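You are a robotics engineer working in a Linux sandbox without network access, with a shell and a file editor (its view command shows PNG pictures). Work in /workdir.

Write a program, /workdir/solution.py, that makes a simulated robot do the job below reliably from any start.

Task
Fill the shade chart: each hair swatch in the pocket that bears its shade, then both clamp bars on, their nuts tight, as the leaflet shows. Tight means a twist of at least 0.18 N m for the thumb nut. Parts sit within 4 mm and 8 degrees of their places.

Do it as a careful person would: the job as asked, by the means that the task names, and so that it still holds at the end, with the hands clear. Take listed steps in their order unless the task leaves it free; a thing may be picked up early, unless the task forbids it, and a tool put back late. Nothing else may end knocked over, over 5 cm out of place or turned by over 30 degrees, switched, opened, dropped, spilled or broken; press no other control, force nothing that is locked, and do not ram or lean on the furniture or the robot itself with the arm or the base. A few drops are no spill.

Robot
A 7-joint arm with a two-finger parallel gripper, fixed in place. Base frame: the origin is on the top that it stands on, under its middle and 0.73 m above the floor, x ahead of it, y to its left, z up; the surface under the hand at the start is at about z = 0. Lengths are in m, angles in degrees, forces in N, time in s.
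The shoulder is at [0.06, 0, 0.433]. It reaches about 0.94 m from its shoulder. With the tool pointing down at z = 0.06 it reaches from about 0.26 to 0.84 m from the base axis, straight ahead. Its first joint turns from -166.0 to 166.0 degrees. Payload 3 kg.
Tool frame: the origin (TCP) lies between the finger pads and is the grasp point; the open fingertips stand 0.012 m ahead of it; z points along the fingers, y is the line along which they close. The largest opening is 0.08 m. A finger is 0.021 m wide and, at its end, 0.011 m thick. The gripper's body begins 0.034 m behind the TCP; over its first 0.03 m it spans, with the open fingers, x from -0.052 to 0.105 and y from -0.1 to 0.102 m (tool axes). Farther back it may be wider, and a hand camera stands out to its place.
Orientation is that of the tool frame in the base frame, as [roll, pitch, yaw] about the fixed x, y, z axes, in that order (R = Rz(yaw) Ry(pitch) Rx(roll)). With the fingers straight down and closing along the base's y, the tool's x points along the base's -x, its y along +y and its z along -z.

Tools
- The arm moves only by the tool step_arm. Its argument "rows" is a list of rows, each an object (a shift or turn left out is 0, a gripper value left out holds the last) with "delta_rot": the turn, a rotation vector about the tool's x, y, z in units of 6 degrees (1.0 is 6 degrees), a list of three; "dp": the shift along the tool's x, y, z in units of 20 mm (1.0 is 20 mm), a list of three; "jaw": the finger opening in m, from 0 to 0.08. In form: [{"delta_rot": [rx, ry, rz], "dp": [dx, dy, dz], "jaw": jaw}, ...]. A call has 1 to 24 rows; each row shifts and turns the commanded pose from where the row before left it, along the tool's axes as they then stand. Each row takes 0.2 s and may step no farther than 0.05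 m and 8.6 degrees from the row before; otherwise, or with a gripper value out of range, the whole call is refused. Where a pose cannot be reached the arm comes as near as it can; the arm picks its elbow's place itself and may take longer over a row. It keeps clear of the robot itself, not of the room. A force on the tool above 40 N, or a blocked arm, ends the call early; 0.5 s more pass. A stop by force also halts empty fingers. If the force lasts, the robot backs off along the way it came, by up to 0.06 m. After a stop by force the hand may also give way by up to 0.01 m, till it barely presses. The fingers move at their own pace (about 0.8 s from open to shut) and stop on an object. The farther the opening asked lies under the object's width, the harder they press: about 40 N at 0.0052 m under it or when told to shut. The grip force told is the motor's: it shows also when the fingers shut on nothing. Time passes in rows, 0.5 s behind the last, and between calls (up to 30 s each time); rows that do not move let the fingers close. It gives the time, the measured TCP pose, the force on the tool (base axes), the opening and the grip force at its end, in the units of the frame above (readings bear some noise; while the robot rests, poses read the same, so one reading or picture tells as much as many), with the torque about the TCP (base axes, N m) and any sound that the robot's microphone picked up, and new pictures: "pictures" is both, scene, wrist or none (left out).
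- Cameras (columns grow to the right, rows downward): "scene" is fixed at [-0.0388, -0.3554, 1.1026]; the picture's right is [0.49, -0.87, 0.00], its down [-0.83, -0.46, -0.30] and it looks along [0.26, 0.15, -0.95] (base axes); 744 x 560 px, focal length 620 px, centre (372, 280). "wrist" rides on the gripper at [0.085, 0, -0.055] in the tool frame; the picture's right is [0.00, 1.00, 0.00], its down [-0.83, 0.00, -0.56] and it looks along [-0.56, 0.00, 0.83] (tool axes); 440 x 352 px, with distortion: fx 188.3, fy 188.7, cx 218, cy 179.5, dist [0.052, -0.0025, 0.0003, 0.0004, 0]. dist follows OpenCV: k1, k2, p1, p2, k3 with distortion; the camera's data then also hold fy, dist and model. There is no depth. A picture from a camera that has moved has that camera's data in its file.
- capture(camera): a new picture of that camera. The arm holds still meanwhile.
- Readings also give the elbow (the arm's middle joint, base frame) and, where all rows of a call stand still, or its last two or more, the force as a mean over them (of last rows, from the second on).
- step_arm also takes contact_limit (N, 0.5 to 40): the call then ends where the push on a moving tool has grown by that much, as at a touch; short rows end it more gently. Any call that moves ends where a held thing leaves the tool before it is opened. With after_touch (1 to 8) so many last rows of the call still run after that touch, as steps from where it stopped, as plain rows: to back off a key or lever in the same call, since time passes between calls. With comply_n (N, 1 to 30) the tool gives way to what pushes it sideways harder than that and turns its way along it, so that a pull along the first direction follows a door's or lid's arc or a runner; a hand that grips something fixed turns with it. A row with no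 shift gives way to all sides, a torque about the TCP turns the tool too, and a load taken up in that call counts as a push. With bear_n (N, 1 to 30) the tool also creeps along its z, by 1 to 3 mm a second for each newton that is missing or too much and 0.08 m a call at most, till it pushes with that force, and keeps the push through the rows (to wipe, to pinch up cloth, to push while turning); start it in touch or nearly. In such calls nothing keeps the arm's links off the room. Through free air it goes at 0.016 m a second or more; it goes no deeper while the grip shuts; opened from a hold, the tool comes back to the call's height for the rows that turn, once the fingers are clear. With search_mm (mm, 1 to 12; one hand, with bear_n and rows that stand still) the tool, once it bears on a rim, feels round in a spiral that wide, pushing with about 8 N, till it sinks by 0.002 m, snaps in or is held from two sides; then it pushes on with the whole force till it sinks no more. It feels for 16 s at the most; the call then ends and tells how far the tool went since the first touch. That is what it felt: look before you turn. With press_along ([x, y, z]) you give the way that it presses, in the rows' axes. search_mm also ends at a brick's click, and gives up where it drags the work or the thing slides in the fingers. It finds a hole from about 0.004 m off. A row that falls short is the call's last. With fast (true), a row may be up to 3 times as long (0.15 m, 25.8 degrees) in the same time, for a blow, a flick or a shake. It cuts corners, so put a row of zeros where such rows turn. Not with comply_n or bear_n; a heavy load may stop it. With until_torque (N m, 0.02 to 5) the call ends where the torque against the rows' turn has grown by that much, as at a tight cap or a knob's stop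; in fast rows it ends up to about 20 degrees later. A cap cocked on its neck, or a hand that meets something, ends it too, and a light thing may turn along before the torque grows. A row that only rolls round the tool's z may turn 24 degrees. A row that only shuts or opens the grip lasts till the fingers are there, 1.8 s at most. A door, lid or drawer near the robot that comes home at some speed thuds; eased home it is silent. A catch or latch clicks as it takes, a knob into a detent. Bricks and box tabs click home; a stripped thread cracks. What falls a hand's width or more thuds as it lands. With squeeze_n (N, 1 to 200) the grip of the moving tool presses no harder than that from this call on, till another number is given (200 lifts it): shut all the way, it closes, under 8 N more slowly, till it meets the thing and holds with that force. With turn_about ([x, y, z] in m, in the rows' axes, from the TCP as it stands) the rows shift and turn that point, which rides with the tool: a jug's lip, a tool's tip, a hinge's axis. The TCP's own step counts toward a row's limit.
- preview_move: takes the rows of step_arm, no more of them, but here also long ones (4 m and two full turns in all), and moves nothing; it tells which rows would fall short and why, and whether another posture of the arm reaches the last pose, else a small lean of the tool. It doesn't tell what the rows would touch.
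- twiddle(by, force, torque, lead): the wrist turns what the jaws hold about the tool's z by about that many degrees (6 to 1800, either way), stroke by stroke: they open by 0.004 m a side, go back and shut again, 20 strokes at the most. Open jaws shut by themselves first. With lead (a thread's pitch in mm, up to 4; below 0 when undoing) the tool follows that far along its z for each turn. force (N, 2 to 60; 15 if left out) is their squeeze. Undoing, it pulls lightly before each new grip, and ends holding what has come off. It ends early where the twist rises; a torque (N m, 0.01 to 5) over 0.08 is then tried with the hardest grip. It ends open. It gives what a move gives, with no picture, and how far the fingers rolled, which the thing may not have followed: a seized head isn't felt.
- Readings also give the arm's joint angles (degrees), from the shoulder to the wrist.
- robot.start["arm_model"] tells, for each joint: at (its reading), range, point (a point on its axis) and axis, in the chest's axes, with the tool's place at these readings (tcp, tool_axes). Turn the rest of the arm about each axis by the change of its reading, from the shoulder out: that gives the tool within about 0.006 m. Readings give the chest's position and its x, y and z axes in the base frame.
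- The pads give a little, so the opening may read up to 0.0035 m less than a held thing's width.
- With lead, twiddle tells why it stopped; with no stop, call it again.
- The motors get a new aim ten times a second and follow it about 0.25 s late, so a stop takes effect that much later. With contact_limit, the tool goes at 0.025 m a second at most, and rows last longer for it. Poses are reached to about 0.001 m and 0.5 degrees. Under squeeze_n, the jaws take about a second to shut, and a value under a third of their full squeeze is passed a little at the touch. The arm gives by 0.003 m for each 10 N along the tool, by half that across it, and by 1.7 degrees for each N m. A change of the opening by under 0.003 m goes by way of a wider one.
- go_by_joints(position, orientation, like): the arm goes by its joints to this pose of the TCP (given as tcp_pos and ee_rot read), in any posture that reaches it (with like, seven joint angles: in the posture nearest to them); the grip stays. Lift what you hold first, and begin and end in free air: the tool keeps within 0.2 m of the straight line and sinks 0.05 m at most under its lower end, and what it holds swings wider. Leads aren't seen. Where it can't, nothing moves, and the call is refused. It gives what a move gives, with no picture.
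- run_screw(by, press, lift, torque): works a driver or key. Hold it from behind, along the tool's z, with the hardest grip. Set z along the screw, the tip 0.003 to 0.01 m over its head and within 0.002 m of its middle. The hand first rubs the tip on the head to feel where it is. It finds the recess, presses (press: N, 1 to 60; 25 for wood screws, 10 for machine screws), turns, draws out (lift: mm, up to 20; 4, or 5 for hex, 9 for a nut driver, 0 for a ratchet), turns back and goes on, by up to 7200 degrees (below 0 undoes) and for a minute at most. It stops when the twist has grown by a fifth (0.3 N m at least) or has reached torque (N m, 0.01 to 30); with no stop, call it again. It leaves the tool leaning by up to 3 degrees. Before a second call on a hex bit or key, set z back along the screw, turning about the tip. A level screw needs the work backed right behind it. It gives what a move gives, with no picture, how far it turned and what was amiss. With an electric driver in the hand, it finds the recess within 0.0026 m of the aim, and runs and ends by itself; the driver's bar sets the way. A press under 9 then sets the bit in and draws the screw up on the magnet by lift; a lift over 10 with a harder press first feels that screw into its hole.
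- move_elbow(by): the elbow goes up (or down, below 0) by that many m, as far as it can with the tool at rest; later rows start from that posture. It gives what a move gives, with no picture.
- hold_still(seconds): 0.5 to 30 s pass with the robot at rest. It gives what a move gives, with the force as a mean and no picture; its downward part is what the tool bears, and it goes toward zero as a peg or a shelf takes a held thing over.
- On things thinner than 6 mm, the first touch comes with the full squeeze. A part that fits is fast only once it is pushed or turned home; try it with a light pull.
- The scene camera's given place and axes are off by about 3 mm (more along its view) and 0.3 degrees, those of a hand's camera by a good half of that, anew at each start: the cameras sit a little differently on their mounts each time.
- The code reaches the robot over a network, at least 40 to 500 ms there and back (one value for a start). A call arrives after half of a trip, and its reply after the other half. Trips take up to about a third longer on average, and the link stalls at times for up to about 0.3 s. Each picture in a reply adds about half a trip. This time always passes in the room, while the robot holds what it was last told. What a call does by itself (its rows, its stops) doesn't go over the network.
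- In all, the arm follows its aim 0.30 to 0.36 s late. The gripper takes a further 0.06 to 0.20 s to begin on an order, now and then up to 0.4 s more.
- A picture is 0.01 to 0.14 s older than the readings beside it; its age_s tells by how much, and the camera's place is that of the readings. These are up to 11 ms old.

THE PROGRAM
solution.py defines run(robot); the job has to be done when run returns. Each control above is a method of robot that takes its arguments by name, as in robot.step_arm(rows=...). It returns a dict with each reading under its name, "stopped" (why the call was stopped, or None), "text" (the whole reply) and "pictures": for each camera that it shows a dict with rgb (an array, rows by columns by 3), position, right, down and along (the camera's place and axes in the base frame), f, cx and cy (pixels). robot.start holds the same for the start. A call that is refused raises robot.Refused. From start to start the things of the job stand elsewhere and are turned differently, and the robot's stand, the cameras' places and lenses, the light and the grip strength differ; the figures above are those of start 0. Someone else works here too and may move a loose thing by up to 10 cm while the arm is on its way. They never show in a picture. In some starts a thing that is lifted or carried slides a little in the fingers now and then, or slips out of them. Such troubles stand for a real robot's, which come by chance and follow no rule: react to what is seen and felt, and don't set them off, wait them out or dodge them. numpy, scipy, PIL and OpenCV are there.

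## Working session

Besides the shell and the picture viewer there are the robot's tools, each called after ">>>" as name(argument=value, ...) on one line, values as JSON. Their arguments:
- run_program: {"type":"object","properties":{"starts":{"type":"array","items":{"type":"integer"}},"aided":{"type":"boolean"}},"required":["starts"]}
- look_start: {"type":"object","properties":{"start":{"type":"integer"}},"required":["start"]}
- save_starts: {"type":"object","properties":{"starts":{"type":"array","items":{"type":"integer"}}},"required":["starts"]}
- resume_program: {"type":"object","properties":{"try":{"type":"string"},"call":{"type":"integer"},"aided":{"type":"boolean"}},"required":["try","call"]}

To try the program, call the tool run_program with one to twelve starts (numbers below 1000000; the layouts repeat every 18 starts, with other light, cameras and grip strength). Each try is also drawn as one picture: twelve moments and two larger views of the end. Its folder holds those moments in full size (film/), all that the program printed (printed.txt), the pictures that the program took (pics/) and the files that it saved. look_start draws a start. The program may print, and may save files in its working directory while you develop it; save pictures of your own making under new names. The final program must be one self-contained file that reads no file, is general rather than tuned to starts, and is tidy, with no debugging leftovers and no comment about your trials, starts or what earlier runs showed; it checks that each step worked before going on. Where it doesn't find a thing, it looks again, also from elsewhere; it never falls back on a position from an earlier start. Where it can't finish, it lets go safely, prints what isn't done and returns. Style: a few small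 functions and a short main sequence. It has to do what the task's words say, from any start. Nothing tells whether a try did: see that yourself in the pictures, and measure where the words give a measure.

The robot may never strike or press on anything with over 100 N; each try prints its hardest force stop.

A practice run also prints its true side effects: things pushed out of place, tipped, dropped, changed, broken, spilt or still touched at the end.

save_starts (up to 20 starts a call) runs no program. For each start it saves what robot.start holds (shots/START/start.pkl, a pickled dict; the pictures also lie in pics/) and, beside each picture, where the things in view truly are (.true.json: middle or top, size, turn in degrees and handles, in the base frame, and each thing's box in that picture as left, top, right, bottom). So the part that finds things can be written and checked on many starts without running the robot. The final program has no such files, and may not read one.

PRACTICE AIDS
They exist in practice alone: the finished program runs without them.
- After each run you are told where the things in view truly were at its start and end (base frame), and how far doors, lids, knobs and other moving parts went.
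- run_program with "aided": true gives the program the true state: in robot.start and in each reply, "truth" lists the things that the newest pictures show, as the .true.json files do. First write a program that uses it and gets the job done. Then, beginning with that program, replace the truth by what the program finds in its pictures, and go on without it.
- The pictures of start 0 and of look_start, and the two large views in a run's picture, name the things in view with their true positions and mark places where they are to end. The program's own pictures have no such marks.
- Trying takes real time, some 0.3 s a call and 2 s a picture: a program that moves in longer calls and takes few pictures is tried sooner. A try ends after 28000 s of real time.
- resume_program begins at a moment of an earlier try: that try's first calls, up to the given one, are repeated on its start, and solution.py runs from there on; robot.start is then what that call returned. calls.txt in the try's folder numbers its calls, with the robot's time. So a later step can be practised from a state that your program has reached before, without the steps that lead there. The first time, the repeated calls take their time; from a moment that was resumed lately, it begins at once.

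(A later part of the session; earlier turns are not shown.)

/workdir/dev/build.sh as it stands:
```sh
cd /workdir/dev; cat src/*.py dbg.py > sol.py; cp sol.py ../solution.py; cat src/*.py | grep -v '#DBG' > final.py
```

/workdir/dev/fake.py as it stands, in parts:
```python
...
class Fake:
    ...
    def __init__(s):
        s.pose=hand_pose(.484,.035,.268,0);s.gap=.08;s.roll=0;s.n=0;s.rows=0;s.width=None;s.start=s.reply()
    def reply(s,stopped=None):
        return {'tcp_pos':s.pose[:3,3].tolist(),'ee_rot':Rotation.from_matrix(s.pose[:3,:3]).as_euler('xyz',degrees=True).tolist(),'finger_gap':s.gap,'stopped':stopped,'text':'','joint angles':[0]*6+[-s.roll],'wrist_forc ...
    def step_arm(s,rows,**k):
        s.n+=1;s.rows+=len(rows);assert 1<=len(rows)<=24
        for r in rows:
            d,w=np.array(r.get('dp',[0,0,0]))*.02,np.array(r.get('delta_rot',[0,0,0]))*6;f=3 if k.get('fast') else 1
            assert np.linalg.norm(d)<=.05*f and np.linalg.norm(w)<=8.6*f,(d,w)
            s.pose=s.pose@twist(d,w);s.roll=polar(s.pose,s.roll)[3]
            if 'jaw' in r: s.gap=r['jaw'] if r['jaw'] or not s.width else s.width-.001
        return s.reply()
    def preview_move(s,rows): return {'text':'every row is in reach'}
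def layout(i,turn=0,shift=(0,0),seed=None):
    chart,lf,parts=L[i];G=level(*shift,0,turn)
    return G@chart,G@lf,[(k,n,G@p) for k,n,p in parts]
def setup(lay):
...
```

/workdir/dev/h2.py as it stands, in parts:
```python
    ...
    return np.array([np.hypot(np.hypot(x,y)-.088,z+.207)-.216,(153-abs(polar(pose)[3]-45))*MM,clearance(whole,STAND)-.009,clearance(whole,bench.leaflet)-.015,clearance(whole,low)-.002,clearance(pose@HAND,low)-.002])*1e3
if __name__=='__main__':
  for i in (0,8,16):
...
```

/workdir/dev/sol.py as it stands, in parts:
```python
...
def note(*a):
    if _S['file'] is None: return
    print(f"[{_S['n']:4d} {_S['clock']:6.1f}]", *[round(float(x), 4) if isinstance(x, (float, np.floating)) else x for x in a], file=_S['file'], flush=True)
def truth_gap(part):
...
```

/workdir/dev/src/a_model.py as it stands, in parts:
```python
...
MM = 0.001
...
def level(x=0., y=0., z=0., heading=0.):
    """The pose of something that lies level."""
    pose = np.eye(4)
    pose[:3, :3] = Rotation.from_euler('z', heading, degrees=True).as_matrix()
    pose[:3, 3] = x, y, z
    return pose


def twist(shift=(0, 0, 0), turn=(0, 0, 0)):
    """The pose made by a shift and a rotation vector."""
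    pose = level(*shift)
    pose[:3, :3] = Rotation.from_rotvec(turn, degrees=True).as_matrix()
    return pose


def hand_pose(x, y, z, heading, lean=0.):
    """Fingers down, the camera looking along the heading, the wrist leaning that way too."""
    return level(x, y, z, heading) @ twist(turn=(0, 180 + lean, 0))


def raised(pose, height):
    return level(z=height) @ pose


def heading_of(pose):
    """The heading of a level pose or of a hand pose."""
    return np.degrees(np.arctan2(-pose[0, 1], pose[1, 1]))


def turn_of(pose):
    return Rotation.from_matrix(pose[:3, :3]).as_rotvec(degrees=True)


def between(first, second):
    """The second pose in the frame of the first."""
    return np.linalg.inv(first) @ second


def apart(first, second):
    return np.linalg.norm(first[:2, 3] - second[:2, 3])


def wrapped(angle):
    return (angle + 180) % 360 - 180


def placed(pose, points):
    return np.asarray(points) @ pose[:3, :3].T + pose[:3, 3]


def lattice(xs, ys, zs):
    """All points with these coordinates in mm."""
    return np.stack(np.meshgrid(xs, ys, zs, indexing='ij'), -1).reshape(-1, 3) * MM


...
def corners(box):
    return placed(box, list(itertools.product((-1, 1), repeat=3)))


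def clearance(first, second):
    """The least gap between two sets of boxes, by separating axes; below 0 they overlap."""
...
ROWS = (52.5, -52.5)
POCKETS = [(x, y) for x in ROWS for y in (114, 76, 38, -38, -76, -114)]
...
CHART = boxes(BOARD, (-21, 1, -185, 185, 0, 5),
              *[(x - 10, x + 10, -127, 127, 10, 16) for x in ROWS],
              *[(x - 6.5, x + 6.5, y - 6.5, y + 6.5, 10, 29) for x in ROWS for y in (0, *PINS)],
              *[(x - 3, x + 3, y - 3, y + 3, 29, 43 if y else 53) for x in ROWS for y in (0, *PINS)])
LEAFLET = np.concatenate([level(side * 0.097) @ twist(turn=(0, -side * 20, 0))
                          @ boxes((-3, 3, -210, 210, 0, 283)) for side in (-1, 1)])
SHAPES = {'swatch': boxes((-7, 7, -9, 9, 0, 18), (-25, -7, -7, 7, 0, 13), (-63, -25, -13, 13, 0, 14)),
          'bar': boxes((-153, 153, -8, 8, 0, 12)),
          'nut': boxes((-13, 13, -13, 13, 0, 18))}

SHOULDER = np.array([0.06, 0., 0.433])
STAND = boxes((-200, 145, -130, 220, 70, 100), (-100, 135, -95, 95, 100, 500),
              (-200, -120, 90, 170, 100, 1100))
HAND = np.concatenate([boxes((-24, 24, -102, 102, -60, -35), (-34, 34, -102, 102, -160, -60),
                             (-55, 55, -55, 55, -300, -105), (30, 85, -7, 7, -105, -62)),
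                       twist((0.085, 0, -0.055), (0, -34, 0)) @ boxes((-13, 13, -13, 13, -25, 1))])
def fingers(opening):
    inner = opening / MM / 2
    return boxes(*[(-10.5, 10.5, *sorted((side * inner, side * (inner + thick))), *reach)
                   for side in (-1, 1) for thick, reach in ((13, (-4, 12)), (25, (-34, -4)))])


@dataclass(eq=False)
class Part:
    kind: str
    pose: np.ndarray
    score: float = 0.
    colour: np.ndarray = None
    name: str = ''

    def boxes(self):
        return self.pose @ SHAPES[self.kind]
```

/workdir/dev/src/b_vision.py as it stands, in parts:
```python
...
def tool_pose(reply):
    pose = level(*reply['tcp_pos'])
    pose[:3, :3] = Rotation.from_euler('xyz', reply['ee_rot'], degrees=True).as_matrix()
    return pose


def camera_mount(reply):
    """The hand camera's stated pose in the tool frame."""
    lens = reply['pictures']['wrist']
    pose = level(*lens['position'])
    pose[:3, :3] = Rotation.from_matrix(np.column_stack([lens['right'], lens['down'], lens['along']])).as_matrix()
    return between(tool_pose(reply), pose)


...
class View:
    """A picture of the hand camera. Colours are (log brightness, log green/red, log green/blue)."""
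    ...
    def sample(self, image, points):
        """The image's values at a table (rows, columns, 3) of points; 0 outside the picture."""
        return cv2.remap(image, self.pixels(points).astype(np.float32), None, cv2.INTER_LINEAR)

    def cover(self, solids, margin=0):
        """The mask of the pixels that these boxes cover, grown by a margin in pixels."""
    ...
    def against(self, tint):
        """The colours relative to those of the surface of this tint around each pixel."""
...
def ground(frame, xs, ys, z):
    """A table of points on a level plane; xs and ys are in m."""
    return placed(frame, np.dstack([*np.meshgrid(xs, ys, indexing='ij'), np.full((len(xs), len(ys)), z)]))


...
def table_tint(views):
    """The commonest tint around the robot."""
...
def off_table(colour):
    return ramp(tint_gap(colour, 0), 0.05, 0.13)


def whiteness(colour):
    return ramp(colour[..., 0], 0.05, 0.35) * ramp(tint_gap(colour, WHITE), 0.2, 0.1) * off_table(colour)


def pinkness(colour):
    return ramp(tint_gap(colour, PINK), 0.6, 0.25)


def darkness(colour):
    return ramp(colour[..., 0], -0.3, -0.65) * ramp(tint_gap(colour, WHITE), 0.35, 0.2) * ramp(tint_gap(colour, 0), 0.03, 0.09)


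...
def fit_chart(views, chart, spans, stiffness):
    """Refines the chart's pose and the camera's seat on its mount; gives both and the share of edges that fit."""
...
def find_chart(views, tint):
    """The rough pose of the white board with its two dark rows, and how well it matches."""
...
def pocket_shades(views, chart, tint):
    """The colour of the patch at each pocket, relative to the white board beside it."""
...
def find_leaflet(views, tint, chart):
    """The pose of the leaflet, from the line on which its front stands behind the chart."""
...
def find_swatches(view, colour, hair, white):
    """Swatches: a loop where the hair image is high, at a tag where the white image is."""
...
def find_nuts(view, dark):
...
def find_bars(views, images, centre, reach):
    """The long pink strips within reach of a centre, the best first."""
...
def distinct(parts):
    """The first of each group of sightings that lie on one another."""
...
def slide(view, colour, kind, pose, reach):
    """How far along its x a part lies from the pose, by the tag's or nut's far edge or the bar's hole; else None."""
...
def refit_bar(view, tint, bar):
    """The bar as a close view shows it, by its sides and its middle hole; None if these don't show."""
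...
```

```bash
cd /workdir/dev; cat > src/c_motion.py <<'EOF'


# ---------------------------------------------------------------- moving

PLENTY = 0.006
TRAVEL = np.array([0.006, 1, 1, 0.004, 0.004])


class Setback(Exception):
    """A step did not come off; the text says what was seen or felt."""


def polar(pose):
    """A hand pose as a station round the shoulder: (azimuth, radius, height, roll, lean)."""
    x, y = pose[:2, 3] - SHOULDER[:2]
    azimuth, heading = np.degrees(np.arctan2(y, x)), heading_of(pose)
    forward, _, up = level(heading=-heading)[:3, :3] @ pose[:3, 2]
    return np.array([azimuth, np.hypot(x, y), pose[2, 3], MID_ROLL + wrapped(heading - azimuth - MID_ROLL),
                     np.degrees(np.arctan2(-forward, -up))])


def from_polar(azimuth, radius, z, roll, lean):
    x, y = SHOULDER[:2] + radius * np.array([np.cos(np.radians(azimuth)), np.sin(np.radians(azimuth))])
    return hand_pose(x, y, z, azimuth + roll, lean)


def travel(start, goal):
    """About how far the hand's outer parts move between two stations."""
    return np.linalg.norm((goal - start) * TRAVEL)


def sweep(start, goal):
    """The poses of a move between two stations, easing in and out."""
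    azimuth, radius, z, roll, lean = goal - start
    rows = max(np.linalg.norm([np.radians(azimuth) * max(start[1], goal[1]), radius, z]) / 0.04,
               np.hypot(azimuth + roll, lean) / 8)
    pace = np.r_[0.5, np.ones(max(0, int(np.ceil(rows - 1.1)))), 0.5, 0.1]
    return [from_polar(*start + share * (goal - start)) for share in np.cumsum(pace) / pace.sum()]


def line(start, goal, stride):
    """The poses of a straight move."""
    step = between(start, goal)
    count = int(max(np.linalg.norm(step[:3, 3]) / stride, np.linalg.norm(turn_of(step)) / 8) + 0.999)
    return [start @ twist(step[:3, 3] * k / count, turn_of(step) * k / count) for k in range(1, count + 1)]


def advance(start, goal, free):
    """The last free station on the direct way from one station to another."""
    for station in np.linspace(start, goal, int(travel(start, goal) / 0.012) + 2)[1:]:
        if not free(station):
            return start
        start = station
    return goal


def straightened(way, free):
    """The way without the corners that it can do without."""
    if len(way) < 3:
        return way
    last = next(k for k in range(len(way) - 1, 0, -1) if k == 1 or advance(way[0], way[k], free) is way[k])
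    return [way[0], *straightened(way[last:], free)]


def ways(start, goal, free):
    """Yields free ways between two stations, as lists of corners; the direct one comes first.

    For the others, two trees of ways grow from the ends toward random stations until they meet.
    """
    if advance(start, goal, free) is goal:
        yield [start, goal]
    chance, trees = np.random.default_rng(0), ([[start]], [[goal]])
    low = np.min([start, goal, (180, 0.25, 0.06, 180, 0)], axis=0) - (20, 0, 0, 40, 0)
    high = np.max([start, goal, (-180, 0.45, 0.25, -180, 35)], axis=0) + (20, 0, 0, 40, 0)
    for turn in range(600):
        target = start + chance.random() * (goal - start) + chance.normal(size=5) * min(0.04 + 0.004 * turn, 0.15) / TRAVEL
        target = target.clip(low, high)
        for tree in trees[::(-1) ** turn]:
            way = min(tree, key=lambda way: travel(way[-1], target))
            end = advance(way[-1], target, free)
            tree.append([*way, end])
            met, target = end is target, end
        if met:
            way, trees = straightened(trees[0][-1] + trees[1][-1][-2::-1], free), ([[start]], [[goal]])
            yield way


def roomiest(options, slack):
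    """The first option with plenty of slack, else the one with the most; None if there is no room at all."""
    best, most = None, 0
    for option in options:
        found = slack(option)
        if found > most:
            best, most = option, found
        if most >= PLENTY:
            break
    return best


class Arm:
    """Keeps track of the commanded pose, so that moves can be given as poses in the base frame."""

    def __init__(self, robot):
        self.robot = robot
        self.take(robot.start)

    def take(self, reply, aim=None):
        self.reply, self.pose, self.gap = reply, tool_pose(reply), reply['finger_gap']
        self.aim = self.pose if aim is None else aim

    def rows(self, poses):
        """The rows through the poses, in steps that the robot takes without rounding, and where they end."""
        aim, rows = self.aim, []
        for pose in poses:
            step = between(aim, pose)
            shift, turn = step[:3, 3].round(4), turn_of(step).round(2)
            aim = aim @ twist(shift, turn)
            rows.append({'dp': (shift / 0.02).tolist(), 'delta_rot': (turn / 6).tolist()})
        return rows, aim

    def follow(self, poses, jaw=None, picture=False, **options):
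        """Runs through the poses; tells whether the hand got to the last one."""
        for first in range(0, len(poses), 24):
            rows, aim = self.rows(poses[first:first + 24])
            if jaw is not None and first == 0:
                rows[0]['jaw'] = float(jaw)
            if picture and first + 24 >= len(poses):
                options['pictures'] = 'wrist'
            reply = self.robot.step_arm(rows=rows, **options)
            error = between(aim, tool_pose(reply))
            arrived = not (reply['stopped'] or any('out of reach' in key for key in reply)
                           or np.linalg.norm(error[:3, 3]) > 0.012 or np.linalg.norm(turn_of(error)) > 4)
            self.take(reply, aim if arrived else None)
            if not arrived:
                return False
        return True

    def reaches(self, poses):
        """Whether the arm could run through the poses."""
        rows, _ = self.rows(poses[::-(len(poses) // 23 + 1)][::-1])
        return 'every row is in reach' in self.robot.preview_move(rows=rows)['text']

    def grip(self, opening, picture=False, **options):
        self.follow([self.aim] * 2, opening, picture, **options)

    def trim(self, goal):
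        """Shifts the hand till it reads the goal's place; the small error of its turn stays."""
        for gain in (1, 0.5):
            error = goal[:3, 3] - self.pose[:3, 3]
            if np.linalg.norm(error) < 0.0004:
                break
            self.follow([level(*gain * error) @ self.aim] * 2)
        self.aim = level(*goal[:3, 3] - self.aim[:3, 3]) @ self.aim

    def lower(self, z, force, stride=0.003):
        """Goes straight down to a height, or till it meets this force."""
        self.follow(line(self.aim, raised(self.aim, z - self.aim[2, 3]), stride), contact_limit=force)

    def feel_in(self, width, force):
        """Feels round on a rim, in a spiral this wide in mm, till the held part sinks in."""
        self.take(self.robot.step_arm(rows=[{}] * 4, bear_n=force, search_mm=width, press_along=(-self.aim[2, :3]).tolist()))
EOF
python - <<'EOF'
p='src/a_model.py';s=open(p).read()
s=s.replace("SHOULDER = np.array([0.06, 0., 0.433])\n","""TABLE = boxes((-900, 900, -900, 900, -50, 0))
CLUTTER = boxes((-900, 900, -900, 900, -50, 22))
NOTHING = np.zeros((0, 4, 4))

SHOULDER = np.array([0.06, 0., 0.433])
MID_ROLL, ROLL_RANGE = 45, 153
""")
s=s.replace("""    name: str = ''

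    def boxes(self):
        return self.pose @ SHAPES[self.kind]
""","""    name: str = ''
    face: np.ndarray = None
    quarters: int = 0

    def boxes(self):
        return self.pose @ SHAPES[self.kind]


def solids(parts):
    return np.concatenate([NOTHING, *(part.boxes() for part in parts)])
""").replace("""class Part:
""","""class Part:
    \"\"\"A loose part or a seat. Face is the picture of its top, quarters the turns that would set it upright.\"\"\"
""")
open(p,'w').write(s)
p='src/b_vision.py';s=open(p).read()
s+='''


def face_of(view, kind, pose, margin=0):
    """The picture of a part's top, in steps of 0.25 mm, with a margin in mm."""
    x, y, z = {'swatch': (5.5, 7.5, 18), 'bar': (7, 6, 12), 'nut': (9, 9, 18)}[kind]
    xs, ys = (np.arange(-half - margin, half + margin + 0.1, 0.25) * MM for half in (x, y))
    return view.sample(view.colour[..., 0].copy(), ground(pose, xs, ys, z * MM))


def likeness(view, part, pose, play):
    """How well the part's top shows within this many mm of the pose, from -1 to 1."""
    return cv2.matchTemplate(face_of(view, part.kind, pose, play), part.face, cv2.TM_CCOEFF_NORMED).max()
'''
open(p,'w').write(s)
EOF
cat > src/d_bench.py <<'EOF'


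# ---------------------------------------------------------------- the bench

OPEN_AIR = 0.07
LOOP_TO_PATCH = np.array([0.3, -0.12, -0.07])
OVER_CHART = ((0.06, 0, 0.17, 0, 20), (0, 0.08, 0.1, 90, 15), (0.05, 0.07, 0.085, 0, 15),
              (-0.02, 0, 0.09, 0, 15), (0.05, -0.07, 0.085, 0, 15), (0, -0.08, 0.1, -90, 15))


def shade_gap(colour, shade):
    return np.linalg.norm((colour - shade - LOOP_TO_PATCH) * (0.4, 1, 1))


class Bench:
    """The arm, and what is known of the things around it."""

    def __init__(self, robot):
        self.arm = Arm(robot)
        self.mount = camera_mount(robot.start)
        self.tint = self.table = self.chart = self.held = None
        self.board = self.leaflet = NOTHING
        self.loose, self.empty, self.filled = [], [], []

    def low_things(self, but=None):
        return np.concatenate([self.board, solids(part for part in self.loose + self.filled if part is not but)])

    def load(self):
        return NOTHING if self.held is None else self.held.boxes()

    def slack(self, pose, opening, load=NOTHING, passing=False):
        """The room to spare at a hand pose; below 0 the hand cannot be there.

        Only in passing must the fingers and their load keep off the low things too.
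        """
        x, y, z = placed(np.linalg.inv(pose), SHOULDER)
        wrist = np.hypot(np.hypot(x, y) - 0.088, z + 0.207) - 0.216
        whole = pose @ np.concatenate([HAND, fingers(opening), load])
        low = np.concatenate([self.low_things(), CLUTTER if passing else TABLE])
        return min(PLENTY, wrist, (ROLL_RANGE - abs(polar(pose)[3] - MID_ROLL)) * MM,
                   clearance(whole, STAND) - 0.009, clearance(whole, self.leaflet) - 0.015,
                   clearance(whole if passing else pose @ HAND, low) - 0.002)

    def way_up(self, pose, opening, load=NOTHING):
        """The best pose straight above a low one for moving off, at most in the open air, and its slack."""
        lowest = min(corners(box)[:, 2].min() for box in pose @ np.concatenate([fingers(opening), load]))
        least = min(self.slack(pose, opening, load), 0) - 0.001
        tops = itertools.takewhile(lambda top: self.slack(top, opening, load) > least,
                                   (raised(pose, rise) for rise in np.arange(0, max(OPEN_AIR - lowest, 0) + 0.004, 0.005)))
        return max(((top, self.slack(top, opening, load, True)) for top in tops), key=lambda found: (found[1], found[0][2, 3]))

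    def access(self, pose, opening, load=NOTHING):
        """The slack for coming to a low pose and leaving it."""
        here = self.slack(pose, opening, load)
        return here if here < 0 else min(here, self.way_up(pose, opening, load)[1])

    def plan(self, goal, opening):
        """The poses up from where the hand is, and those from there across and down to the goal."""
        arm, load = self.arm, self.load()
        tops = self.way_up(arm.aim, arm.gap, load), self.way_up(goal, opening, load)
        ends = [polar(top) for top, _ in tops]

        def free(station):
            need = min(PLENTY, *(slack + 0.1 * travel(end, station) for end, (_, slack) in zip(ends, tops)))
            return self.slack(from_polar(*station), opening, load, True) > need - 0.001
        up, down = line(arm.aim, tops[0][0], 0.02), [*line(tops[1][0], goal, 0.02), goal]
        for way in itertools.islice(ways(*ends, free), 5 if tops[1][1] > -0.002 else 0):
            across = [pose for leg in zip(way, way[1:]) for pose in sweep(*leg)]
            if arm.reaches(up + across + down):
                note('go', len(up), len(across), len(way), polar(goal).round(3))  #DBG
                return up, across + down
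        raise Setback('there is no room to get there')

    def go(self, goal, opening=None, picture=False):
        """Takes the hand up, across and down to the goal; it opens on the way across."""
        arm = self.arm
        up, on = self.plan(goal, arm.gap if opening is None else opening)
        arrived = arm.follow(up + on, None, picture) if opening is None else arm.follow(up) and arm.follow(on, opening, picture)
        if not arrived:
            raise Setback(f'the arm did not get there: {arm.reply["stopped"]}')

    def view(self):
        return View(self.arm.reply, self.mount)

    def look(self, pose):
        self.go(pose, picture=True)
        return self.view()

    def look_around(self, radius=0.42, spread=80):
        """Pictures of the whole table, from an arc above everything on it."""
        azimuths = np.linspace(-spread, spread, 6) * (1 if polar(self.arm.aim)[0] < 0 else -1)
        return [self.look(from_polar(azimuth, radius, 0.31, 0, 25)) for azimuth in azimuths]

    def look_over_chart(self):
        poses = [self.chart @ hand_pose(*where) for where in OVER_CHART]
        return [self.look(pose) for pose in poses if self.slack(pose, self.arm.gap, passing=True) > 0]

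    def sightings(self, views, bars=None):
        """The loose parts in the views; the bars are searched for unless they are given."""
        fixed = np.concatenate([self.board, self.leaflet, STAND, solids(self.filled)])
        colours = [view.against(self.tint) for view in views]
        masks = [view.free * (1 - view.cover(fixed, 1)) for view in views]
        if bars is None:
            bars = find_bars(views, [pinkness(colour) * mask for colour, mask in zip(colours, masks)], (0.3, 0), 0.4)
        swatches, nuts = [], []
        for view, colour, mask in zip(views, colours, masks):
            mask, white = mask * (1 - view.cover(solids(bars))), whiteness(colour)
            swatches += find_swatches(view, colour, off_table(colour) * (1 - white) * mask, white * mask)
            nuts += find_nuts(view, darkness(colour) * mask)
        return bars + distinct([part for parts in (swatches, nuts) for part in sorted(parts, key=lambda part: -part.score)
                                if part.score > 0.42])

    def study(self):
        """Finds the chart, its shades, the leaflet and the loose parts, and calibrates the camera on the chart."""
        self.arm.follow([self.arm.aim, *line(self.arm.aim, raised(self.arm.aim, max(0.31 - self.arm.aim[2, 3], 0)), 0.03)], 0)
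        views = self.look_around()
        self.tint = table_tint(views)
        score, chart = find_chart(views, self.tint)
        if score < 0.3:
            raise Setback('the chart is not to be seen')
        self.chart, self.mount, _ = fit_chart(views, chart, (0.006, 0.004, 0.002), 1)
        self.board, self.leaflet = self.chart @ CHART, find_leaflet(views, self.tint, self.chart) @ LEAFLET
        close = self.look_over_chart()
        chart, self.mount, share = fit_chart(views + close, self.chart, (0.004, 0.003, 0.002, 0.0015), 0.3)
        note('chart', chart[:2, 3] * 1e3, heading_of(chart), share, len(close))  #DBG
        if share < 0.6:
            raise Setback('the outline of the chart does not fit the pictures')
        self.chart, self.board = chart, chart @ CHART
        self.loose = self.sightings(views)
        self.table = Delaunay([chart[:2, 3], *(placed(part.pose, lattice([-30, 30], [-30, 30], [0]))[k, :2]
                                              for part in self.loose for k in range(4))])
        self.empty = [Part('swatch', chart @ level(x * MM, y * MM, 0.01), colour=shade, name=f'swatch {k + 1}')
                      for k, ((x, y), shade) in enumerate(zip(POCKETS, pocket_shades(views + close, chart, self.tint)))]
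        self.empty += [Part(kind, chart @ level(x * MM, 0, z, 90), name=f'{row} {kind}')
                       for kind, z in (('bar', 0.029), ('nut', 0.041)) for x, row in zip(ROWS, ('far', 'near'))]

    def part_for(self, seat):
        """The loose part that belongs in a seat, or None."""
        parts = [part for part in self.loose if part.kind == seat.kind]
        if seat.kind != 'swatch' or not parts:
            return min(parts, key=lambda part: apart(part.pose, seat.pose), default=None)
        seats = [other for other in self.empty if other.kind == 'swatch']
        gaps = np.array([[shade_gap(part.colour, other.colour) for other in seats] for part in parts])
        for i, j in zip(*linear_sum_assignment(np.minimum(gaps, 0.6) ** 2)):
            if seats[j] is seat and gaps[i, j] < 0.5:
                return parts[i]
        return None
EOF
cat > src/e_job.py <<'EOF'


# ---------------------------------------------------------------- picking up and setting down

@dataclass(eq=False)
class Grip:
    """A hand pose in a part's frame, the opening to come with and the part's width between the fingers."""
    pose: np.ndarray
    opening: float
    width: float


def tips(x, height, heading, lean):
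    """The hand pose whose lowest fingertip corner stands at this height; lengths in mm."""
    angle = np.radians(lean)
    return hand_pose(x * MM, 0, (height + 12 * np.cos(angle) + 10.5 * abs(np.sin(angle))) * MM, heading, lean)


LEANS = (0, 15, 30, -15, -30)
FITTING = {'swatch': [Grip(tips(x, height, 0, lean), opening, 0.018) for opening in (0.03, 0.024)
                      for lean, x, height in ((20, 13, 5.2), (25, 12.3, 5.5), (30, 11.7, 6), (10, 14, 5.8), (38, 10.3, 7.5))],
           'bar': [Grip(tips(x, 2, 0, lean), 0.028, 0.016) for x in (0, 30, 60, 90) for lean in (10, 20, 30, 40)],
           'nut': [Grip(tips(0, 3.5, 0, lean), opening, 0.026) for opening in (0.04, 0.033) for lean in (20, 30, 10, 40)]}
MOVING = {'swatch': [Grip(tips(x, height, heading, lean), opening, width) for x, height, headings, opening, width in (
              (0, 6, (0, 180), 0.027, 0.018), (-28, 3, (90, -90), 0.08, 0.07),
              (0, 13.5, (0, 180), 0.025, 0.018), (-44, 3, (0, 180), 0.036, 0.027)) for lean in LEANS for heading in headings],
          'bar': [Grip(tips(x, 2, 0, lean), 0.028, 0.016) for x in (0, 30, -30, 60, -60, 90, -90) for lean in (0, 20, 40)],
          'nut': [Grip(tips(0, height, 0, lean), 0.035, 0.026) for height in (4, 13) for lean in LEANS]}
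ROLLING = {'swatch': [Grip(tips(-28, 3, heading, -25), 0.08, 0.07) for heading in (90, -90)],
           'nut': [Grip(tips(0, 4, 0, -25), 0.042, 0.026)]}
TURNS = {'swatch': [0], 'bar': [0, 180], 'nut': range(0, 360, 15)}


def turned(part, grip):
    """The poses in which a part looks the same, those with the least roll of the hand first."""
    return sorted((part.pose @ level(heading=turn) for turn in TURNS[part.kind]), key=lambda pose: abs(polar(pose @ grip.pose)[3]))


def grip_slack(bench, pose, grip, others):
    """The room for gripping a part at this pose, between the other things."""
    room = 3 * clearance(pose @ grip.pose @ fingers(grip.opening), others) - 0.002
    return room if room < 0 else min(room, bench.access(pose @ grip.pose, grip.opening))


def choose_grip(bench, part, grips):
    """The grip with the most room and the part's pose for it, or None; grips come with the room they have elsewhere."""
    others = bench.low_things(but=part)
    options = ((grip, pose, room) for grip, room in grips if room > 0 for pose in turned(part, grip))
    best = roomiest(options, lambda option: min(option[2], grip_slack(bench, option[1], option[0], others)))
    return best and best[:2]


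def pick(bench, part, grip, pose):
    """Grips a part that lies at the pose."""
    arm, goal = bench.arm, pose @ grip.pose
    bench.go(raised(goal, 0.018), grip.opening)
    arm.trim(raised(goal, 0.018))
    arm.lower(goal[2, 3], 5, 0.005)
    if arm.pose[2, 3] > goal[2, 3] + 0.0025:
        raise Setback('the fingers met something on the way down')
    arm.grip(0, picture=True, squeeze_n=200)
    width = arm.gap
    note('gripped', width)  #DBG
    if abs(width - grip.width + 0.001) > 0.003:
        arm.grip(grip.opening)
        raise Setback(f'the fingers closed to {width / MM:.0f} mm')
    lying = level(*arm.pose[:2, 3], pose[2, 3], heading_of(arm.pose) - heading_of(grip.pose)) @ level(-grip.pose[0, 3])
    bench.loose.remove(part)
    bench.held = Part(part.kind, between(arm.pose, lying), colour=part.colour)


def measure_hold(bench):
    """Finds where between the fingers the part has been gripped, and keeps the picture of its top."""
    held, view = bench.held, bench.view()
    shift = slide(view, view.colour, held.kind, view.tool @ held.pose, 0.004)
    note('slide', None if shift is None else shift * 1e3, truth_gap(Part(held.kind, view.tool @ held.pose @ level(shift or 0))))  #DBG
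    if shift is None:
        raise Setback('its edge does not show between the fingers')
    held.pose = held.pose @ level(shift)
    held.face = face_of(view, held.kind, view.tool @ held.pose)


def release(bench):
    """Opens just enough to let go, and gives the part that was held."""
    part, bench.held = bench.held, None
    bench.arm.grip(min(bench.arm.gap + 0.0045, 0.08))
    return part


def free_spots(bench):
    """Places on the table with their headings, those near the hand and pointing away from the robot first."""
    spots = [(from_polar(azimuth, radius, 0, 0, 0)[:2, 3], azimuth, turn) for azimuth in range(-120, 121, 3)
             for radius in np.arange(0.3, 0.55, 0.025) for turn in range(-90, 91, 30)]
    spots.sort(key=lambda spot: np.linalg.norm(spot[0] - bench.arm.pose[:2, 3]) + 0.001 * abs(spot[2]))
    return (level(*place, 0, azimuth + turn) for place, azimuth, turn in spots if bench.table.find_simplex(place) >= 0)


def park(bench, next_grip=None, roll=0):
    """Sets the held part down where the next grip has room, rolled by an angle about the line between the fingers."""
    arm, held, low = bench.arm, bench.held, bench.low_things()
    axis = level(z=0.009, heading=heading_of(np.linalg.inv(held.pose)))
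    hold = Grip(axis @ twist(turn=(0, roll, 0)) @ np.linalg.inv(held.pose @ axis), min(arm.gap + 0.005, 0.08), arm.gap)

    def slack(spot):
        room = clearance(spot @ SHAPES[held.kind], low) - 0.01
        for grip in (next_grip or FITTING[held.kind][0], hold):
            room = room if room < 0 else min(room, grip_slack(bench, spot, grip, low) - 0.0)
        return room if room < 0 else min(room, bench.access(spot @ hold.pose, hold.opening, bench.load()))
    spot = roomiest(free_spots(bench), slack)
    if spot is None:
        raise Setback('there is no room to set it down')
    bench.go(raised(spot @ hold.pose, 0.025))
    arm.lower(arm.aim[2, 3] - 0.03, 3)
    part = release(bench)
    part.pose = spot
    bench.loose.append(part)
    return part


def anywhere(grips):
    return [(grip, PLENTY) for grip in grips]


def make_room(bench, part):
    """Moves a part that is hard to get at to a free spot, or else the neighbour that is in the way."""
    for other in sorted(bench.loose, key=lambda other: (other is not part, clearance(other.boxes(), part.boxes())))[:3]:
        found = choose_grip(bench, other, anywhere(MOVING[other.kind]))
        if found:
            note('move', other.kind, MOVING[other.kind].index(found[0]), other is part)  #DBG
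            pick(bench, other, *found)
            return park(bench)
    raise Setback('there is no room for the fingers')


def set_upright(bench, part):
    """Rolls a part that lies on its side or its top, a quarter turn at a time."""
    found = choose_grip(bench, part, anywhere(ROLLING[part.kind]))
    if not found:
        return make_room(bench, part)
    grip, pose = found
    for _ in range(part.quarters):
        pick(bench, part, grip, pose)
        part = park(bench, grip, 80)
        pose = part.pose


# ---------------------------------------------------------------- fitting

HOVER = {'swatch': 0.024, 'bar': 0.032, 'nut': 0.022}
DEPTH = {'swatch': 0.0012, 'bar': 0.0015, 'nut': 0.008}


def look_at(bench, part):
    """Looks at a part from close by, and gives it as it lies now."""
    azimuth, radius = polar(part.pose @ hand_pose(0, 0, 0, 0))[:2]
    heading = heading_of(turned(part, FITTING[part.kind][0])[0])
    spot = part.pose[:2, 3]
    viewpoints = [level(*spot, 0, heading) @ hand_pose(0.04, 0, 0.1, 0, 15),
                  from_polar(azimuth, max(radius + 0.06, 0.34), 0.1, 0, 30),
                  *(level(*spot, 0, azimuth + roll) @ hand_pose(0.02, 0, z, 0, 0) for z in (0.12, 0.2) for roll in (0, 90, -90, 180))]
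    for pose in itertools.islice((pose for pose in viewpoints if bench.slack(pose, 0.04, passing=True) >= PLENTY), 2):
        view = bench.look(pose)
        bars = [refit_bar(view, bench.tint, other) or other for other in bench.loose if other.kind == 'bar']
        seen = [other for other in bench.sightings([view], bars) if other not in bench.loose
                and (other.kind == 'bar' or apart(other.pose, part.pose) < 0.09)]
        bench.loose = distinct(seen + bench.loose)
        for other in seen:
            if other.kind == part.kind and apart(other.pose, part.pose) < 0.02:
                note('seen', other.kind, other.pose[:2, 3] * 1e3, heading_of(other.pose), other.score, truth_gap(other))  #DBG
                return other
    raise Setback('it does not lie where it was seen')


def seat_for(bench, seat, grip, pose):
    """The hand pose that puts a part, held at this pose in the hand, in its seat, and the room there."""
    load = pose @ SHAPES[seat.kind]

    def slack(goal):
        room = bench.slack(goal, grip.width + 0.005, load)
        return room if room < 0 else min(room, bench.access(raised(goal, HOVER[seat.kind]), grip.width, load))
    goal = roomiest((place @ np.linalg.inv(pose) for place in turned(seat, grip)[:5]), slack)
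    return goal, -1 if goal is None else slack(goal)


def insert(bench, seat, grip):
    """Carries the held part to its seat and puts it in."""
    arm, held = bench.arm, bench.held
    goal, _ = seat_for(bench, seat, grip, held.pose)
    if goal is None:
        raise Setback('there is no room at its place')
    above = raised(goal, HOVER[seat.kind])
    view = bench.look(above)
    note('carried', arm.gap, likeness(view, held, view.tool @ held.pose, 0.5), likeness(view, held, view.tool @ held.pose, 6))  #DBG
    if seat.kind != 'nut' and likeness(view, held, view.tool @ held.pose, 0.5) < 0.5:
        raise Setback('it has shifted between the fingers')
    arm.trim(above)
    arm.lower(goal[2, 3] - 0.002, 10)
    note('lowered', (arm.pose[:3, 3] - goal[:3, 3]) @ bench.chart[:3, :3] * 1e3, arm.reply['wrist_force'])  #DBG
    if arm.pose[2, 3] > goal[2, 3] + DEPTH[seat.kind]:
        arm.feel_in(4, 10)
        note('felt', (arm.pose[:3, 3] - goal[:3, 3]) @ bench.chart[:3, :3] * 1e3, arm.reply['stopped'][:60])  #DBG
    if arm.pose[2, 3] > goal[2, 3] + DEPTH[seat.kind] + 0.001:
        raise Setback('it did not go in')


def stroke_range(bench, seat, lean):
    """The hand's headings between which it can swing round a nut at this lean."""
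    azimuth = polar(seat.pose @ hand_pose(0, 0, 0, 0))[0]

    def fits(heading):
        return bench.slack(on_nut(seat, heading, lean), 0.036) > 0.002
    return [azimuth + way * max(itertools.takewhile(lambda angle: fits(azimuth + way * angle), range(0, 91, 5)), default=0)
            for way in (1, -1)]


def on_nut(seat, heading, lean):
    return level(*seat.pose[:3, 3], heading) @ tips(0, 4.5, 0, lean)


def swing(seat, first, last, lean, step):
    return [on_nut(seat, heading, lean) for heading in np.linspace(first, last, int(abs(last - first) / step) + 2)[1:]]


def tighten(bench, seat):
    """Screws a nut that stands on its stud down, by strokes about the stud's axis."""
    arm = bench.arm
    lean, first, last = max(((lean, *stroke_range(bench, seat, lean)) for lean in (0, 10, 20, 30, 40)),
                            key=lambda stroke: stroke[1] - stroke[2] - 2 * stroke[0])
    note('range', lean, first, last)  #DBG

    def state(what):  #DBG
        r = arm.reply  #DBG
        note(what, round(heading_of(arm.pose), 1), (arm.pose[:3, 3] - on_nut(seat, heading_of(arm.pose), lean)[:3, 3]) * 1e3, r['wrist_force'], r['ft_torque'], arm.gap, r['gripper_force'], (r['stopped'] or '')[:40])  #DBG
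    arm.grip(0.035)
    bench.go(raised(on_nut(seat, first, lean), 0.022))
    arm.trim(raised(on_nut(seat, first, lean), 0.022))
    arm.lower(arm.aim[2, 3] - 0.022, 5)
    for stroke in range(int(3600 / (first - last))):
        if not arm.follow([arm.aim, *swing(seat, first, last, lean, 8)], 0, squeeze_n=12, until_torque=0.13):
            break
        state('turned')  #DBG
        arm.follow([arm.aim, *swing(seat, last, first, lean, 20)], 0.035, fast=True)
    state('stopped')  #DBG
    for goal in (0.2, 0.3, 0.4):
        arm.follow([arm.aim, *swing(seat, first + wrapped(heading_of(arm.aim) - first + 90) - 90, first, lean, 8)], 0.035)
        arm.grip(0, squeeze_n=200)
        state('shut')  #DBG
        arm.follow(swing(seat, first, first - 46, lean, 2), until_torque=goal)
        state('tight')  #DBG
    arm.grip(0.035)


def attempt(bench, seat):
    """One go at a seat; tells whether it is filled now, or whether its part was only made ready."""
    if bench.part_for(seat) is None:
        raise Setback('it is not to be seen')
    part = look_at(bench, bench.part_for(seat))
    if seat.kind == 'swatch' and part is not bench.part_for(seat):
        return False
    if part.quarters:
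        set_upright(bench, part)
        return False
    found = choose_grip(bench, part, ((grip, seat_for(bench, seat, grip, np.linalg.inv(grip.pose))[1]) for grip in FITTING[part.kind]))
    if not found:
        make_room(bench, part)
        return False
    note('grip', FITTING[part.kind].index(found[0]), polar(found[0].pose)[4], found[0].pose[0, 3], found[0].opening)  #DBG
    pick(bench, part, *found)
    measure_hold(bench)
    insert(bench, seat, found[0])
    seat.face = release(bench).face
    if seat.kind == 'nut':
        tighten(bench, seat)
    view = bench.look(bench.way_up(bench.arm.aim, bench.arm.gap)[0])
    note('sits', likeness(view, seat, seat.pose, 1.25), likeness(view, seat, seat.pose, 6))  #DBG
    return True


def fill(bench, seat):
    """Brings the right part to a seat, trying again after each setback."""
    for _ in range(10):
        try:
            if bench.held is not None:
                park(bench)
            if attempt(bench, seat):
                bench.empty.remove(seat)
                bench.filled.append(seat)
                return
        except Setback as setback:
            print(f'{seat.name}: {setback}')
            note('SETBACK', seat.name, setback)  #DBG
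            if bench.held is None or bench.arm.gap < 0.004:
                bench.held = None
                bench.loose = bench.sightings(bench.look_around())
    raise Setback(f'{seat.name} could not be fitted')


def run(robot):
    bench = Bench(robot)
    bench.study()
    for seat in list(bench.empty):
        note('=====', seat.name)  #DBG
        fill(bench, seat)
EOF
sh build.sh
python - <<'EOF'
s=open('fake.py').read()
s=s.replace("'clock':0}","'clock':0,'pictures':{'wrist':{'position':[0,0,0],'right':[1,0,0],'down':[0,1,0],'along':[0,0,1]}}}").replace("s.roll=polar(s.pose,s.roll)[3]","s.path.append(s.pose)").replace("s.width=None;","s.width=None;s.path=[];")
open('fake.py','w').write(s)
EOF
cat > h1.py <<'EOF'
from fake import *
sol.View=lambda r,m:type('V',(),{'colour':None,'tool':tool_pose(r)})();sol.slide=lambda *a:0.;sol.refit_bar=lambda *a:None;sol.face_of=lambda *a:0;sol.likeness=lambda *a:1
Bench.sightings=lambda s,v,b=None:[Part(p.kind,p.pose,1,p.colour,p.name,None,p.quarters) for p in s.loose]
Bench.look_around=lambda s,*a:[]
_pick=sol.pick
def pick(bench,part,grip,pose):
    bench.arm.robot.width=grip.width
    for n,G in (('',FITTING),('m',MOVING),('r',ROLLING)):
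        if grip in G.get(part.kind,[]): ev.append(f'{n}{part.kind[0]}{G[part.kind].index(grip)}')
    return _pick(bench,part,grip,pose)
sol.pick=pick
def nt(*a):
    if a[0]=='go' and a[3]>2: ev.append(f'~{a[3]-2}')
    if a[0]=='range': ev.append(f'({a[1]},{round(a[2]-a[3])})')
sol.note=nt
def trial(lay,label,over=()):
    global ev
    robot,bench=setup(lay);ev=[];t=time.time()
    for k in over: bench.loose[k].quarters=2*(bench.loose[k].kind!='bar')
    for seat in list(bench.empty):
        out=io.StringIO()
        try:
            with contextlib.redirect_stdout(out): fill(bench,seat)
        except Setback as e:
            ev.append('FAIL['+out.getvalue().split('\n')[0]+']');bench.held=None
            p=bench.part_for(seat)
            if p: bench.loose.remove(p)
            bench.empty.remove(seat);bench.filled.append(seat)
        else:
            if out.getvalue(): ev.append('['+out.getvalue().strip()+']')
        ev.append('|')
    print(label,' '.join(ev).replace(' | ','|'),robot.rows,round(time.time()-t),flush=True)
if __name__=='__main__':
    for i in map(int,sys.argv[1:]): trial(layout(i),i)
EOF
export OMP_NUM_THREADS=1 OPENBLAS_NUM_THREADS=1; (timeout 500 python h1.py 0 1 2 3 4 5 6 7 8 > h_a.txt 2>&1 & timeout 500 python h1.py 9 10 11 12 13 14 15 16 17 > h_b.txt 2>&1; wait); cat h_a.txt h_b.txt | cut -c1-400
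```

```text
0 s0|~1 mb7 ms13 ~1 s0 ~1|s0|s0|s0|s0 ~3|s1|ms29 ~1 ~1 s0|s0|s0|s0|s0|b8|b11|~1 n0 ~1 (0,180)|~1 n0 (20,130) FAIL[near nut: there is no room to get there] | 2142 27
1 ms21 s0|~1 ms10 s0 ~1|s0|s0|~1 s0 ~1|s0|s0|ms20 s0|~1 s0 ~1|~1 s0 ~1|s0|s0|b0 ~2|b13 ~1|~1 n0 ~1 (0,180)|~3 n0 ~1 (20,130) FAIL[near nut: there is no room to get there] | 2230 26
2 ms10 s0|ms20 s0 ~1|s0|s0|~1 s0|s0|s0|ms2 s0|s0|~1 s0 ~1|s2 ~1|s0|b0 ~2|b13 ~1|~1 n0 ~1 (0,180)|~2 n0 ~1 (20,125) FAIL[near nut: there is no room to get there] | 2137 22
3 ms0 s0|~2 ms0 ~1 s0 ~1|s0 ~1|ms11 s0|s0|~1 s0 ~4|s0|s0|s0|s0|s0|s0|b0|b7 ~3|n0 ~2 (0,180)|~2 n1 ~1 ~1 (20,130) FAIL[near nut: there is no room to get there] | 2134 25
4 ms0 s0|~1 ms32 s0|s0|ms13 s0|~1 s0|~1 ms0 ~1 s0 ~1|s0|s0|s0|s0|s0|s0|b0 ~1|b13 ~1|n0 ~1 ~1 (0,180)|~1 n0 ~1 (20,125) FAIL[near nut: there is no room to get there] | 2167 26
5 ms20 s0 ~1|~1 s0|s0|ms10 s0|s0|s5|s0|ms20 s0|~1 s0 ~1|~1 s0 ~1|s0|s0|b0|b13|~1 n0 ~2 (0,180)|~2 n0 ~1 (20,125) FAIL[near nut: there is no room to get there] | 2123 24
6 ~1 ms25 ~1 s0|s0|s0|s0|~1 s0 ~1|s0|s0|s0|s0|s0 ~1|s0|s0|b8|b13|~1 n0 ~1 (0,180)|~1 n0 ~2 (30,160) FAIL[near nut: there is no room to get there] | 2026 21
7 s0|~1 s0|s0|ms10 s0|s0|~1 s0 ~1|s0|s0|s0|s0|s0|s0|b8|b13 ~1|~1 n0 ~2 (0,180)|~2 n0 ~1 (20,135) FAIL[near nut: there is no room to get there] | 1997 19
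8 ~1 ms23 s0|~1 s0|ms11 ~1 s0|ms2 s0|~2 s0 ~1|s0|s0 ~1|ms10 s0|ms20 s0|s0 ~1|s0|s0|b0|b13|~1 n0 ~1 (0,180)|~1 n1 ~1 ~1 (30,155) FAIL[near nut: there is no room to get there] | 2329 38
9 s0|~1 ms6 s0 ~1|s0|ms22 s0|~1 s0|~1 s3 ~1|s0|ms22 s0|s0|s0|s0|s0|b8|b13|~1 n0 ~1 (0,180)|~2 n0 ~1 ~1 (30,150) FAIL[near nut: there is no room to get there] | 2125 29
10 ms20 s0|s0|ms39 ~1 s0|ms0 s0|~1 s0|~1 s0 ~1|s0|s0|s2|s0|ms11 ~1 ~1 s0|s0|b0|b13 ~1|~1 n0 ~1 (0,180)|~2 n0 ~1 (20,125) FAIL[near nut: there is no room to get there] | 2256 28
11 ms10 s0|~1 ms10 ~1 ~1 s0 ~1|s0|s0|~1 s0 ~1|~1 s0 ~3|s0|s0|ms10 s0|s0|s0|s0|b10|b10|n0 ~2 (0,180)|~1 n0 ~1 (30,150) FAIL[near nut: there is no room to get there] | 2164 24
12 s0|~1 ms0 s0 ~1|s0|s0|s0|~1 s0 ~1|s0|ms21 s0|s0|s0|s0|s0|b0|b13 ~1|~1 n0 ~2 (0,180)|~2 n0 ~1 (20,125) FAIL[near nut: there is no room to get there] | 2098 25
13 ms10 s0|~3 ms0 ~2 s0 ~1|s0|ms20 s0|~1 s0 ~1|~2 s0 ~1|s0|s0|s0|s0|s0|s0|b0|b10|~1 n0 ~1 (0,180)|~1 n1 ~1 ~2 (30,150) FAIL[near nut: there is no room to get there] | 2154 26
14 ms0 s0|s8|s0|s0|~1 s3|~1 s0 ~2|s0|s0|s0|s0 ~1|s0|s0|b2|b13|n0 ~3 (0,180)|~2 n0 ~1 (30,155) FAIL[near nut: there is no room to get there] | 1990 22
15 ms20 s0|ms20 s0|s0|ms14 ~1 s0|~1 s0|~1 s0 ~3|s0|s9|~1 s0 ~1|s0 ~1|s0|s0|b0|b13|n0 ~1 ~2 (0,180)|~1 n0 ~2 ~1 (20,120) FAIL[near nut: there is no room to get there] | 2150 28
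16 ~2 ms21 ~1 s0|~1 ms0 s0 ~2|ms14 s0|s7|~1 s0|s0|s4 ~3|ms14 s2 ~2|s0 ~2|s0|s0|s0|b0 ~1|b13 ~1|~1 n0 ~1 (0,180)|~2 n0 ~1 (20,90) | 3182 38
17 ms10 s0|ms12 s0 ~1|s0|s0|~1 s0|s0|s0|s9|s0|s0|s2|s0|b0 ~2|b13 ~1|~1 n0 ~1 (0,180)|~2 n0 ~1 (20,125) FAIL[near nut: there is no room to get there] | 2106 22
```

```bash
cd /workdir/dev; python - <<'EOF'
p='src/c_motion.py';s=open(p).read()
old=s[s.index("def ways("):s.index("def roomiest(")]
new='''def plain_ways(start, goal, free):
    """Yields the direct way between two stations and those by one corner near the robot, as far as they are free."""
    middle = (start + goal) / 2
    for corner in ([], *([np.r_[middle[0], 0.32, z, middle[3:]]] for z in (middle[2], 0.16, 0.24))):
        way = [start, *corner, goal]
        if all(advance(first, second, free) is second for first, second in zip(way, way[1:])):
            yield way


def detours(start, goal, free):
    """Yields free ways between two stations: two trees grow from the ends toward random stations until they meet."""
    chance, trees = np.random.default_rng(0), ([[start]], [[goal]])
    low = np.min([start, goal, (180, 0.25, 0.06, 180, 0)], axis=0) - (20, 0, 0, 40, 0)
    high = np.max([start, goal, (-180, 0.45, 0.25, -180, 35)], axis=0) + (20, 0, 0, 40, 0)
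    for turn in range(600):
        target = start + chance.random() * (goal - start) + chance.normal(size=5) * min(0.04 + 0.004 * turn, 0.15) / TRAVEL
        target = target.clip(low, high)
        for tree in trees[::(-1) ** turn]:
            way = min(tree, key=lambda way: travel(way[-1], target))
            end = advance(way[-1], target, free)
            tree.append([*way, end])
            met, target = end is target, end
        if met:
            way, trees = straightened(trees[0][-1] + trees[1][-1][-2::-1], free), ([[start]], [[goal]])
            yield way


'''
s=s.replace(old,new);open(p,'w').write(s)
p='src/d_bench.py';s=open(p).read()
s=s.replace("""        for way in itertools.islice(ways(*ends, free), 5 if tops[1][1] > -0.002 else 0):
""","""        ways = itertools.chain(plain_ways(*ends, free), detours(*ends, free)) if tops[1][1] > -0.002 else []
        for way in itertools.islice(ways, 8):
""");open(p,'w').write(s)
p='src/e_job.py';s=open(p).read()
s=s.replace("""    arm.grip(0.035)
    bench.go(raised(on_nut(seat, first, lean), 0.022))
    arm.trim(raised(on_nut(seat, first, lean), 0.022))
    arm.lower(arm.aim[2, 3] - 0.022, 5)
""","""    middle = (first + last) / 2
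    arm.follow([arm.aim, *line(arm.aim, on_nut(seat, middle, lean), 0.003)], 0.036)
    arm.trim(on_nut(seat, middle, lean))
    arm.follow(swing(seat, middle, first, lean, 8))
""").replace("""    arm.grip(0.035)


def attempt""","""    arm.follow([arm.aim, *swing(seat, middle + wrapped(heading_of(arm.aim) - middle), middle, lean, 8)], 0.035)


def attempt""").replace("first + wrapped(heading_of(arm.aim) - first + 90) - 90","middle + wrapped(heading_of(arm.aim) - middle)")
open(p,'w').write(s)
EOF
sh build.sh; export OMP_NUM_THREADS=1 OPENBLAS_NUM_THREADS=1; (timeout 500 python h1.py 0 3 > h_a.txt 2>&1 & timeout 500 python h1.py 8 16 > h_b.txt 2>&1; wait); cat h_a.txt h_b.txt | cut -c1-400
cat > x7.py <<'EOF'
def run(robot):
    bench = Bench(robot)
    bench.study()
    for seat in list(bench.empty)[12:]:
        note('=====', seat.name)
        fill(bench, seat)
    bench.look_over_chart()
EOF
cat src/*.py x7.py dbg.py > ../solution.py
```

```text
0 s0|~1 mb7 ms13 ~1 s0 ~1|s0|s0|s0|s0 ~1|s1|ms29 ~1 ~1 s0|s0|s0|s0|s0|b8|b11|~1 n0 ~1 (0,180)|~1 n0 (20,130) | 2947 40
3 ms0 s0|~2 ms0 ~1 s0 ~1|s0 ~1|ms11 s0|s0|~1 s0 ~1|s0|s0|s0|s0|s0|s0|b0|b7 ~3|n0 ~2 (0,180)|~1 n1 ~1 ~1 (20,130) | 2917 39
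8 ~1 ms23 s0|~1 s0|ms11 ~1 s0|ms2 s0|~2 s0 ~1|s0|s0 ~1|ms10 s0|ms20 s0|s0 ~1|s0|s0|b0|b13|~1 n0 ~1 (0,180)|~1 n1 ~1 ~1 (30,155) | 3122 60
16 ~2 ms21 ~1 s0|~1 ms0 s0 ~1|ms14 s0|s7|~1 s0|s0|s4 ~3|ms14 s2 ~2|s0 ~1|s0|s0|s0|b0 ~1|b13 ~1|~1 n0 ~1 (0,180)|~1 n0 ~1 (20,90) | 3152 48
```

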